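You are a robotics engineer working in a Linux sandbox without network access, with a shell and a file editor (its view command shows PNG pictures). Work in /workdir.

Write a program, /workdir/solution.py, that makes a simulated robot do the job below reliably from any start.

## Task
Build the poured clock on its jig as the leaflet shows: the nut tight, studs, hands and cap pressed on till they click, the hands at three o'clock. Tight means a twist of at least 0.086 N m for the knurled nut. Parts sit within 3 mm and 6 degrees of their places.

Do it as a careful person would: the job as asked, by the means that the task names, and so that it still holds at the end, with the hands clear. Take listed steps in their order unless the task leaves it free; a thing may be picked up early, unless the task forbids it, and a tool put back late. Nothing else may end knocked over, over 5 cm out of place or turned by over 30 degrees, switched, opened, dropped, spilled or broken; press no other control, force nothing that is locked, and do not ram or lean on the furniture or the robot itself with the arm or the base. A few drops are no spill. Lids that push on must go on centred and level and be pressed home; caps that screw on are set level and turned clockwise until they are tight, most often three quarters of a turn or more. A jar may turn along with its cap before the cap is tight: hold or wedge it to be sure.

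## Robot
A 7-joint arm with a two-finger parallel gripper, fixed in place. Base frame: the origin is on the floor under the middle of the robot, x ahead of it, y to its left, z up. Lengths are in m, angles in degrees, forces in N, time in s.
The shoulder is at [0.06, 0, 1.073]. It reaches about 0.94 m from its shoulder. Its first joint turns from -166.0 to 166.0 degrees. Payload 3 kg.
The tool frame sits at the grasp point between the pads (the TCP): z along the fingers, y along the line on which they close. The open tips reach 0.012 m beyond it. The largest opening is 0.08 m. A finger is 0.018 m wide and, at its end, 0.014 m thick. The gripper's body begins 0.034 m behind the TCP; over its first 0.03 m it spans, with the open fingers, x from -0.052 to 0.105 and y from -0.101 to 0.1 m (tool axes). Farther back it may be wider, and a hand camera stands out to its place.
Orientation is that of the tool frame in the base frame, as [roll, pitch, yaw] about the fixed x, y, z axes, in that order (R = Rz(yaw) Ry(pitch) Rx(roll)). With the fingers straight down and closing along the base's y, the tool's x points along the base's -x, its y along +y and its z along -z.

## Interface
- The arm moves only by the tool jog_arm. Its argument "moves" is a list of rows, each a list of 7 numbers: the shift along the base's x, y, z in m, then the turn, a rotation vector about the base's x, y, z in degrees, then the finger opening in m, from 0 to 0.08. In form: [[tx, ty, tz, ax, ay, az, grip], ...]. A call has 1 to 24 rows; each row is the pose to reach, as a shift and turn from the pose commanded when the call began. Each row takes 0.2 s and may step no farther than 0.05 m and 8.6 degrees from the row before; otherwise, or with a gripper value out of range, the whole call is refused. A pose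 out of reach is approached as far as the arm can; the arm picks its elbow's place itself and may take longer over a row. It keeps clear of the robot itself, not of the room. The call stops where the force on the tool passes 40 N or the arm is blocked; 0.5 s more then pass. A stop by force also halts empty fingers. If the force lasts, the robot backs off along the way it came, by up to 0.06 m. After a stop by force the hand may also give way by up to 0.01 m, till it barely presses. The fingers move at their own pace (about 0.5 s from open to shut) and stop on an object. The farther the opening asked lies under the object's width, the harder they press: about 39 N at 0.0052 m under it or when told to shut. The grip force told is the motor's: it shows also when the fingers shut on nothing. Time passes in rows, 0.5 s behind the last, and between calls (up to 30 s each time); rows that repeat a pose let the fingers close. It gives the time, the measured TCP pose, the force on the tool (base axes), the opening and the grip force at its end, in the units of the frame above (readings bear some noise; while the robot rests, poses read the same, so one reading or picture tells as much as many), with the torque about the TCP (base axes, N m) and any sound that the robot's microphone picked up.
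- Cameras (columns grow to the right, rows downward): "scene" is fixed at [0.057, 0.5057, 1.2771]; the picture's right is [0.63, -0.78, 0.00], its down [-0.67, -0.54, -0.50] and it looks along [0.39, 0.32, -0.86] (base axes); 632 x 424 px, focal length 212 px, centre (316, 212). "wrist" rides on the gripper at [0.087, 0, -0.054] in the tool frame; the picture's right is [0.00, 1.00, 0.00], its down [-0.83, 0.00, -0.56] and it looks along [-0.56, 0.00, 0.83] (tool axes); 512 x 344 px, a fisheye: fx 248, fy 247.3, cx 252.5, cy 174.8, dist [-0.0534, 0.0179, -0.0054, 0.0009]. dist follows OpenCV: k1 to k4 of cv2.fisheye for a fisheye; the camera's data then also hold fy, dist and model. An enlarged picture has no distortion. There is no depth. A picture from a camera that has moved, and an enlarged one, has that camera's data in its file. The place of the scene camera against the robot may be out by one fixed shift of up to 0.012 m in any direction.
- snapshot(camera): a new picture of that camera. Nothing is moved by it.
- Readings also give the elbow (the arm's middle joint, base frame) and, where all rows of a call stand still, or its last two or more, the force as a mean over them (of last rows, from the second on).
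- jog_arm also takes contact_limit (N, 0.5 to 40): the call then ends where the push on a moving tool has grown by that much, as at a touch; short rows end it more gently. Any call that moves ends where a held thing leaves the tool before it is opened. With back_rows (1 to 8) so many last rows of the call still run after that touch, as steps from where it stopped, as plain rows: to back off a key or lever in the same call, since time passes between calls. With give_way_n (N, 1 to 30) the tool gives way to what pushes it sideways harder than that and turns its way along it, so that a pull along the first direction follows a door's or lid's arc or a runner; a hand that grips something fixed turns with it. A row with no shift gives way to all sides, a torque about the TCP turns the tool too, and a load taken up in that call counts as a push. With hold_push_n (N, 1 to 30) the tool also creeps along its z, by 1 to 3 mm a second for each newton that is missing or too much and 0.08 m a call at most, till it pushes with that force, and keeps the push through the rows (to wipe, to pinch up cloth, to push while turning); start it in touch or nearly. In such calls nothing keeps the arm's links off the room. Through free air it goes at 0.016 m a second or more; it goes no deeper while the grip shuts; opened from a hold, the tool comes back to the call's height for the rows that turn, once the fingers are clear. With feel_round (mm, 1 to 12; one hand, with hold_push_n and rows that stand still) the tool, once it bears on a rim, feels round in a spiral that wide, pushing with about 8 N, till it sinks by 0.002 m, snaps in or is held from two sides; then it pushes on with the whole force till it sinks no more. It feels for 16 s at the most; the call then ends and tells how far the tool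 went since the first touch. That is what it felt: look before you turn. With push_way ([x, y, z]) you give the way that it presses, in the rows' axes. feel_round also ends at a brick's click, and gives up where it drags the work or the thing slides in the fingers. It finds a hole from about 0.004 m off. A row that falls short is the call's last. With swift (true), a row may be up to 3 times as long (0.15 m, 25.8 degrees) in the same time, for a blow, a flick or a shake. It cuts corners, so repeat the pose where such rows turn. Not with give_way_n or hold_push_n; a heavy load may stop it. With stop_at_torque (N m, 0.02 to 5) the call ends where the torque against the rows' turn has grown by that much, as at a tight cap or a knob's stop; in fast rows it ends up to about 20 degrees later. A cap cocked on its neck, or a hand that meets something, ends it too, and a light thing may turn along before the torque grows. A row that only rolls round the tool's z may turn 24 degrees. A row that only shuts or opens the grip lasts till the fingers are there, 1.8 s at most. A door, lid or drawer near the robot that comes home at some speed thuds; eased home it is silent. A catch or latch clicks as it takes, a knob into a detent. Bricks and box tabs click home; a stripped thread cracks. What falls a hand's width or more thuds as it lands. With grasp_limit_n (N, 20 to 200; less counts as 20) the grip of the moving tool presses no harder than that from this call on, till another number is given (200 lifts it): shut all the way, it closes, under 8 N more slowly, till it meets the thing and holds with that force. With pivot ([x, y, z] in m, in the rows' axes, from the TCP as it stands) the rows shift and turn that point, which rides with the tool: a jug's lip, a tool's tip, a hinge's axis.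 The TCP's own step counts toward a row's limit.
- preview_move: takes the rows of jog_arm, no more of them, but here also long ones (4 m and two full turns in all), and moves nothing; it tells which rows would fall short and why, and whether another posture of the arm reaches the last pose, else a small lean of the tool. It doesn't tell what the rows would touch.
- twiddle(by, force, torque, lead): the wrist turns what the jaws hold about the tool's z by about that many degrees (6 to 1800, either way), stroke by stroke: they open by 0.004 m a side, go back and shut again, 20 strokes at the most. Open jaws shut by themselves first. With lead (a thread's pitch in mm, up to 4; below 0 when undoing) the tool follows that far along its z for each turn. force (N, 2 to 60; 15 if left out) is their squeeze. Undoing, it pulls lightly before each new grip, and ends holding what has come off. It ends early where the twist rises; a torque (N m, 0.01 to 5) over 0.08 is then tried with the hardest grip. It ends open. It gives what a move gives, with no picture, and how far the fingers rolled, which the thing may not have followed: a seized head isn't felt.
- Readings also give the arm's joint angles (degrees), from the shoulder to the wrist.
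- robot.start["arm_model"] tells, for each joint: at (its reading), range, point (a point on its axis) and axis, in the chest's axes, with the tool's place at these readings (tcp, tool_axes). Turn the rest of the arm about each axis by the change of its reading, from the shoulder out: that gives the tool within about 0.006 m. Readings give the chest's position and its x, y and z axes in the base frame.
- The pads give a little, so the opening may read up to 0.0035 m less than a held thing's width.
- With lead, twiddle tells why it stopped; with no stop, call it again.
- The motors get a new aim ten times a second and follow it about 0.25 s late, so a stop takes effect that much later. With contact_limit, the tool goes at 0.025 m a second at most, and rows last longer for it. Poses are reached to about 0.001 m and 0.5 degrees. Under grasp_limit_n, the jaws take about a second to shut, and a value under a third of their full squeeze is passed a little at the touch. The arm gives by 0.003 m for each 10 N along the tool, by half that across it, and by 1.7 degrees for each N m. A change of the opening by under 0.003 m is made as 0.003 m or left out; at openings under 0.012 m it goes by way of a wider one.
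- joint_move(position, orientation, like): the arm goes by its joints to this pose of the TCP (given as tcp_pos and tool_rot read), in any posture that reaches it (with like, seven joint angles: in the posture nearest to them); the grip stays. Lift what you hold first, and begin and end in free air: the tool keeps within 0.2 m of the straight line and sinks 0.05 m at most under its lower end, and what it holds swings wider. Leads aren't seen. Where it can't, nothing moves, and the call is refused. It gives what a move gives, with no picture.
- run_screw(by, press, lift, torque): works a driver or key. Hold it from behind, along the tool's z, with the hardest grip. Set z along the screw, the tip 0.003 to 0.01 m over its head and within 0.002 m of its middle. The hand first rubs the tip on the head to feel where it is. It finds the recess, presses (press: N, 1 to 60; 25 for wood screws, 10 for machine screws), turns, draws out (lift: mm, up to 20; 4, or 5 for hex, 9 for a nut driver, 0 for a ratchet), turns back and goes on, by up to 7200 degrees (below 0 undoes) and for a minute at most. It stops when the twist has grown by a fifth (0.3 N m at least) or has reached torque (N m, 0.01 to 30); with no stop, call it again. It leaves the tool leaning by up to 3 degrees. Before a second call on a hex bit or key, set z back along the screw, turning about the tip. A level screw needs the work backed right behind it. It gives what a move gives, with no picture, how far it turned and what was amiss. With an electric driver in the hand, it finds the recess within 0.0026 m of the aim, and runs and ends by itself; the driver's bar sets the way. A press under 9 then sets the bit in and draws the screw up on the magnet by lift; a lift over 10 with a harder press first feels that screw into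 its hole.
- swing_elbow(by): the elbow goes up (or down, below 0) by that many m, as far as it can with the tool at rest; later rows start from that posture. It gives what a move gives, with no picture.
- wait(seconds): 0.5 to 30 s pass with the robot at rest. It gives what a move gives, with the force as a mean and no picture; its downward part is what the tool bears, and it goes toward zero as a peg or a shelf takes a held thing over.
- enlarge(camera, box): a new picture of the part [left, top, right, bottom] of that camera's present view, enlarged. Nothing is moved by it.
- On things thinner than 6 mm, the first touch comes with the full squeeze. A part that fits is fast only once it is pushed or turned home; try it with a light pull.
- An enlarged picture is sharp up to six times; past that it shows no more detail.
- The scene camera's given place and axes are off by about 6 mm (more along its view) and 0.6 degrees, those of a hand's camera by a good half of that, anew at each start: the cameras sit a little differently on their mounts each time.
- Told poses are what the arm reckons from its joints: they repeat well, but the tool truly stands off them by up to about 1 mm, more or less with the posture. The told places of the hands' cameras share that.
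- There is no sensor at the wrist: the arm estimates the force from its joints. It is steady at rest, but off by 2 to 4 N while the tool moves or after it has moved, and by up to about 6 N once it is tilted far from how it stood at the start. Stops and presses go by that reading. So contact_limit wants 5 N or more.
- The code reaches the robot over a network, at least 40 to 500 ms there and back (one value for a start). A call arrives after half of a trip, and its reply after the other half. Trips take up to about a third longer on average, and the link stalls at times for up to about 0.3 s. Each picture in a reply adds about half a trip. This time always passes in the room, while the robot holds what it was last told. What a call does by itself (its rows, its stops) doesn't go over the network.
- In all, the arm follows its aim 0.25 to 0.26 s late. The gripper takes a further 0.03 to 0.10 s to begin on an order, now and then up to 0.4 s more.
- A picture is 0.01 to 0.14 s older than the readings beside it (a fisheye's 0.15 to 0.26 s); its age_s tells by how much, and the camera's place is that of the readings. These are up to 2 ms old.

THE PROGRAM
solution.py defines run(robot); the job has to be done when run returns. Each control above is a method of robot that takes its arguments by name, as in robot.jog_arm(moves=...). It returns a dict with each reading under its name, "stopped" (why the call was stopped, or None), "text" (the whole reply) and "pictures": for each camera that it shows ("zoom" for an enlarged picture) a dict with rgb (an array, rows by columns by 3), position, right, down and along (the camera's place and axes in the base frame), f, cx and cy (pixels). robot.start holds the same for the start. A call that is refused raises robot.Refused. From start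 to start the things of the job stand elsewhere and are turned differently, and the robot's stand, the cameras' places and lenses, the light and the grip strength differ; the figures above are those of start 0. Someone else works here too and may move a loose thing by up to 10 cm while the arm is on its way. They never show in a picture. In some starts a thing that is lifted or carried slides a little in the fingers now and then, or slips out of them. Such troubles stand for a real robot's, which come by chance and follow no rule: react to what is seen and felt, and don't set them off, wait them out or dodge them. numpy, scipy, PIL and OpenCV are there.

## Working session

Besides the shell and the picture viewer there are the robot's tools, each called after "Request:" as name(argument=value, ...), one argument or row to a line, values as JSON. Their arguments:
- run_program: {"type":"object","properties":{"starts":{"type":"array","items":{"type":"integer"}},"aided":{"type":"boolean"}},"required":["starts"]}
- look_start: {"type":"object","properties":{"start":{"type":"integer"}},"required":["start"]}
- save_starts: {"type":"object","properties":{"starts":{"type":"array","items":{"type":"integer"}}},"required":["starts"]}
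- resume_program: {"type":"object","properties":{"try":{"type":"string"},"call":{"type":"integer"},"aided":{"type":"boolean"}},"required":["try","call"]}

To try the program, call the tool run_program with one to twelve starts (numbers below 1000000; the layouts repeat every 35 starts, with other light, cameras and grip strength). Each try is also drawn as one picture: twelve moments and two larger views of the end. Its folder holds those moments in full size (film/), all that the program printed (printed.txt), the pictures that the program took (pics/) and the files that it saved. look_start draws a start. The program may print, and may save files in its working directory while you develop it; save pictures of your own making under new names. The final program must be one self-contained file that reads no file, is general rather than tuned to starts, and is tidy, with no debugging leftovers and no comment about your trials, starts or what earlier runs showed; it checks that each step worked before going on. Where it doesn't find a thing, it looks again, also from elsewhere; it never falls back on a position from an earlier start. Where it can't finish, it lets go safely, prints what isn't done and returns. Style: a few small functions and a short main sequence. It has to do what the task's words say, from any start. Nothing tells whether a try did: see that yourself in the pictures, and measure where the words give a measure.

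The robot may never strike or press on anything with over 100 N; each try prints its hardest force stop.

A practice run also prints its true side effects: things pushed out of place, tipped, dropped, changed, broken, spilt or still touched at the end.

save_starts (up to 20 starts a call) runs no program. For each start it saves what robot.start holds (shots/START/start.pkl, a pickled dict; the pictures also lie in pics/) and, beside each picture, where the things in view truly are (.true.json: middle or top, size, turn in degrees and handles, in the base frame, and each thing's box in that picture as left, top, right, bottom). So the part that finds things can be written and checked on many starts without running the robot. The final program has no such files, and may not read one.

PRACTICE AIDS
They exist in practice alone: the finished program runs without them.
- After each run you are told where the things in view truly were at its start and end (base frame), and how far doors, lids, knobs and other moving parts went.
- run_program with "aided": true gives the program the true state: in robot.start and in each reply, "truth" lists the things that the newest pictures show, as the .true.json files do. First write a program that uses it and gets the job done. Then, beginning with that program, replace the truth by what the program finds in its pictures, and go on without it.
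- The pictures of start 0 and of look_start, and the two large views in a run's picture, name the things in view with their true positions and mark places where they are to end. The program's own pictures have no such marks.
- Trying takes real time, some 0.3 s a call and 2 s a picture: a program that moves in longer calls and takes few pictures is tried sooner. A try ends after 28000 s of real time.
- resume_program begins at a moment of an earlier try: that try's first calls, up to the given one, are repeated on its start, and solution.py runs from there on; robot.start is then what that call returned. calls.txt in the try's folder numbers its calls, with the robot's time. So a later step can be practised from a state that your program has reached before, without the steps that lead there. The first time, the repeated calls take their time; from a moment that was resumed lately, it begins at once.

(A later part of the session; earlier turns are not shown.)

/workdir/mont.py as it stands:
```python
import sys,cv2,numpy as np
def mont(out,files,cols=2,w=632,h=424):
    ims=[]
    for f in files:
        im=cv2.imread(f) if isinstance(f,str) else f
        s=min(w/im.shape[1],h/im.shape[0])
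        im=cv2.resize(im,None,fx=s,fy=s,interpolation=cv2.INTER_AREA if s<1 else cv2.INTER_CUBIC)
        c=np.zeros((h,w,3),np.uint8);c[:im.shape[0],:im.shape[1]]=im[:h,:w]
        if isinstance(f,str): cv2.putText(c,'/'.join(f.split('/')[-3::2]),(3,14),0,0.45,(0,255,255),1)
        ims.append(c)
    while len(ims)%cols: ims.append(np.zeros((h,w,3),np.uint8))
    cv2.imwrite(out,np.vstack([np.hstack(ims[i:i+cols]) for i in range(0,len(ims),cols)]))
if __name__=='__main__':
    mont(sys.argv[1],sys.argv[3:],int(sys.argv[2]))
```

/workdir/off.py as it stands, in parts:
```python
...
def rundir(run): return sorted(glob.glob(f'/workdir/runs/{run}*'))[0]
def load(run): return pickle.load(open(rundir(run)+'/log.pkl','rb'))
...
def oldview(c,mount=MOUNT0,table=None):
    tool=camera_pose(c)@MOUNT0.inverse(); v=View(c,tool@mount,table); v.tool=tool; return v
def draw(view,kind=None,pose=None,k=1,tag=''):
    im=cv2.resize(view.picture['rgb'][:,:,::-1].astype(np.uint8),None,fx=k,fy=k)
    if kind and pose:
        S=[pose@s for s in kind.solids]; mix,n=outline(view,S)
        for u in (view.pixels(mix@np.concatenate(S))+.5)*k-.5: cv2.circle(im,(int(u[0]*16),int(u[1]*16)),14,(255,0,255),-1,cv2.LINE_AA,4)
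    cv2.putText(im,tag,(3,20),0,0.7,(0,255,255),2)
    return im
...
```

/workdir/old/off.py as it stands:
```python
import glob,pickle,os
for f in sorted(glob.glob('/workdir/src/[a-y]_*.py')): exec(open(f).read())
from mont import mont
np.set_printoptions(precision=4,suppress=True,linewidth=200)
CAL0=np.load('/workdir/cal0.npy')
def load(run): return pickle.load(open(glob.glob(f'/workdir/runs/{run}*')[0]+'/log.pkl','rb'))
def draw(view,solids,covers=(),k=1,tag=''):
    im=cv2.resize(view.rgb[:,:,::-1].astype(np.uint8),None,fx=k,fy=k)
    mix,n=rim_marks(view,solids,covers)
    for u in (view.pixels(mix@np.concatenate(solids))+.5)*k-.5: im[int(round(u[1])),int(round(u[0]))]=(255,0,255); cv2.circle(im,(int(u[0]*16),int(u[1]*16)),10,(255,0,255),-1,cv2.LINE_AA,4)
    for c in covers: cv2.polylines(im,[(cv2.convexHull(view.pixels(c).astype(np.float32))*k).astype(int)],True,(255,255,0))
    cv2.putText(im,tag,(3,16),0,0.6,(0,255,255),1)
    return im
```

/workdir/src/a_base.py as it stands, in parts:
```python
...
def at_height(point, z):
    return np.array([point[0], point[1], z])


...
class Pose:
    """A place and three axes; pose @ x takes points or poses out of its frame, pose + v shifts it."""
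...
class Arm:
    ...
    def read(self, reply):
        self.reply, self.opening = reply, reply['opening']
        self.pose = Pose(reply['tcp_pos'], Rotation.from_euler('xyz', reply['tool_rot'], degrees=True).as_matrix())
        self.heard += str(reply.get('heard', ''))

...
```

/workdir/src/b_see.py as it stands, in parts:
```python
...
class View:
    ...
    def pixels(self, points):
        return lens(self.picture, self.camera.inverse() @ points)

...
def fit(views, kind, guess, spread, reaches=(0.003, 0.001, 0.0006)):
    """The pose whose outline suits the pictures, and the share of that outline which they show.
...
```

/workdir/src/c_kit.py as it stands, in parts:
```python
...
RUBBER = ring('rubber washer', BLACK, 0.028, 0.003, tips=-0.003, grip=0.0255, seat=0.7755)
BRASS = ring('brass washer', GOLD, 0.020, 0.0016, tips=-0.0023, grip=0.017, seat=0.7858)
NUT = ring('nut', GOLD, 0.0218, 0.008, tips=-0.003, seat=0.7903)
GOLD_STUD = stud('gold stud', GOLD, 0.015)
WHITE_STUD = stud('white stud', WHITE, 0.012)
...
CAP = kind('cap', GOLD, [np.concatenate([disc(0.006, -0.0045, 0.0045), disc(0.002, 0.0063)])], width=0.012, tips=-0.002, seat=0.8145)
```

```bash
cd /workdir; cat > v8.py <<'E'
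exec(open('off.py').read())
CAL=pickle.load(open('cal.pkl','rb'))
ims=[]
for s in (1,8,11,13,17):
    L=load(f'023_start{s}'); p,A,tb=CAL[s]; V=[oldview(c,Pose(p,A),tb) for c in L]; T=pickle.load(open(rundir(f'023_start{s}')+'/truth.pkl','rb'))
    K={'rubber':RUBBER,'brass':BRASS,'knurled':NUT,'gold':GOLD_STUD,'white':WHITE_STUD,'cap':CAP}
    for x in T:
        k=[K[n] for n in K if n in x['name']]
        if not k or x['tilt']: continue
        k=k[0]; lo=np.concatenate(k.solids)[:,2].max(); c=at_height(x['centre'],x['foot_top_z'][1]-lo)
        W=[v for v,l in zip(V,L) if 'wide' not in l['tag'] and np.all(np.abs(v.pixels(c)-256)<225)]
        close=[v for v in W if v.picture['f']>900 and np.all(np.abs(v.pixels(c)-256)<80)]
        if not close: continue
        p,q=fit(W,k,Pose(c),[0.003,0.003,0.005,0.01,0.01,0.01]); p1,q1=fit(close,k,Pose(c),[0.003,0.003,0.0003,0.01,0.01,0.01])
        print(s,k.name,len(W),(p.pos-c)*1e3,round(q,2),(p1.pos-c)*1e3,round(q1,2))
        if len(ims)<40: ims.append(draw(close[0],k,p1,tag=f'{s} {q1:.2f}')[100:420,100:420])
mont('pics/m.png',ims,8,240,240)
E
python3 v8.py | sed 's/np.float64//g'
```

```text
1 rubber washer 2 [-1.0882  1.6876 -0.4184] 0.93 [-1.1184  1.6561 -0.1737] 1.0
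1 brass washer 2 [-1.3606  1.5033 -0.775 ] 0.91 [-1.4322  1.4347 -0.1237] 1.0
1 gold stud 5 [-1.727   2.2797 -0.5608] 0.64 [-1.8049  2.1931 -0.0597] 0.94
1 gold stud 3 [-1.6212  1.6399 -1.1218] 0.71 [-1.7616  1.4891 -0.0881] 0.94
1 gold stud 3 [-1.2518  2.2691 -1.3362] 0.93 [-1.4848  2.017  -0.0717] 0.96
1 nut 3 [-1.4454  1.2867 -0.2511] 0.81 [-1.4776  1.2572 -0.0397] 0.9
1 cap 3 [-1.8195  1.9402  1.6676] 0.77 [-1.5436  2.2422  0.0289] 1.0
1 white stud 3 [-1.7061  1.7654  0.1252] 0.85 [-1.6909  1.7847  0.0131] 1.0
1 white stud 3 [-1.4872  1.4778  1.1291] 0.77 [-1.2321  1.8553  0.0463] 1.0
1 white stud 2 [-2.3059  0.8162  1.2254] 0.86 [-1.7648  1.2629  0.0265] 1.0
1 white stud 3 [-1.8294  1.6232  0.3306] 0.77 [-1.698   1.6588  0.0243] 1.0
1 white stud 2 [-2.091   1.8892  0.6955] 0.88 [-1.8236  1.8763  0.0366] 1.0
8 rubber washer 2 [-0.2115 -0.7279 -0.5156] 0.89 [-0.2526 -0.6869 -0.1954] 1.0
8 gold stud 3 [-0.5491 -0.6172 -4.6673] 0.73 [-1.4336  0.2247 -0.0845] 0.93
8 white stud 3 [-1.066  -0.061   0.2278] 0.74 [-1.0367 -0.0893  0.0224] 1.0
8 white stud 2 [-1.1964 -0.0419  0.062 ] 0.85 [-1.1884 -0.0493  0.006 ] 1.0
8 white stud 2 [-1.1511  0.2413 -0.2899] 0.85 [-1.1868  0.2758 -0.0267] 1.0
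8 white stud 3 [-0.9502 -0.0938 -0.267 ] 0.75 [-0.9831 -0.0612 -0.0238] 1.0
8 white stud 3 [-0.1994 -0.2326  0.0619] 0.73 [-0.1909 -0.24    0.0058] 1.0
8 white stud 2 [-0.1582  0.1247  0.0061] 0.85 [-0.1574  0.1238  0.0026] 1.0
8 nut 2 [-0.76    0.0581 -0.6717] 0.75 [-0.881   0.1777 -0.0384] 0.92
8 brass washer 2 [ 0.1053 -0.5452 -0.8119] 0.89 [ 0.0226 -0.456  -0.1271] 1.0
11 rubber washer 2 [-0.9093 -0.0115 -0.4468] 0.9 [-0.944  -0.0496 -0.1945] 1.0
11 brass washer 2 [-0.6715  0.4635 -0.709 ] 0.9 [-0.7597  0.3737 -0.1232] 1.0
11 gold stud 2 [-0.5085  0.5639 -1.0629] 0.83 [-0.6603  0.3884 -0.0918] 0.95
11 gold stud 3 [-1.1825  0.1252 -0.7208] 0.77 [-1.3015  0.0099 -0.0753] 0.92
11 white stud 3 [-1.0159  0.3617  0.1336] 0.77 [-0.9978  0.3811  0.0155] 1.0
11 white stud 3 [-0.5533  0.0923  0.174 ] 0.78 [-0.5284  0.118   0.0167] 1.0
11 white stud 2 [-1.1621 -0.2587 -0.0562] 0.86 [-1.1694 -0.2669 -0.0067] 1.0
11 white stud 2 [-1.3596 -0.0057  0.3597] 0.87 [-1.3096  0.0473  0.0379] 1.0
11 white stud 4 [-1.0367  0.0957  0.2451] 0.7 [-1.0025  0.1318  0.0243] 1.0
11 white stud 2 [-1.1485  0.0833  0.0817] 0.87 [-1.1375  0.0955  0.0092] 1.0
11 white stud 3 [-0.9457  0.1914  0.3093] 0.75 [-0.9031  0.2384  0.0321] 1.0
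13 rubber washer 2 [-0.1723 -0.8088 -0.6543] 0.93 [-0.2449 -0.8643 -0.233 ] 1.0
13 brass washer 2 [ 0.009  -1.2028 -0.9885] 0.92 [-0.1688 -1.3117 -0.122 ] 1.0
17 rubber washer 2 [ 0.3131  1.2149 -0.5844] 0.95 [ 0.265   1.1576 -0.2249] 1.0
17 brass washer 2 [-0.0775  0.3563 -0.3664] 0.9 [-0.1164  0.3125 -0.0795] 1.0
17 gold stud 3 [-0.1544  1.1199 -0.6702] 0.79 [-0.2425  1.0161 -0.0799] 0.95
17 gold stud 2 [ 0.6623  0.7308 -0.8175] 0.85 [ 0.5553  0.6054 -0.0866] 0.95
17 gold stud 3 [ 0.4896  0.7147 -0.7771] 0.81 [ 0.3574  0.585  -0.0702] 0.96
17 white stud 3 [0.6456 0.0148 0.8847] 0.9 [0.7744 0.4001 0.0379] 1.0
17 white stud 2 [-0.3606  0.5819  0.7168] 0.97 [-0.0324  0.688   0.0346] 1.0
17 white stud 5 [-0.2215  0.2752  0.4586] 0.72 [-0.129   0.3228  0.0291] 1.0
17 white stud 3 [-0.1617  0.7719  0.2252] 0.85 [-0.1338  0.8052  0.0209] 1.0
17 white stud 2 [-0.4113  0.362   0.7728] 0.88 [0.0299 0.3917 0.032 ] 1.0
17 nut 2 [0.5222 0.3903 0.1528] 0.86 [0.5399 0.4128 0.021 ] 0.93
17 white stud 2 [0.0614 0.985  0.5877] 0.96 [0.1907 1.0404 0.0379] 1.0
```

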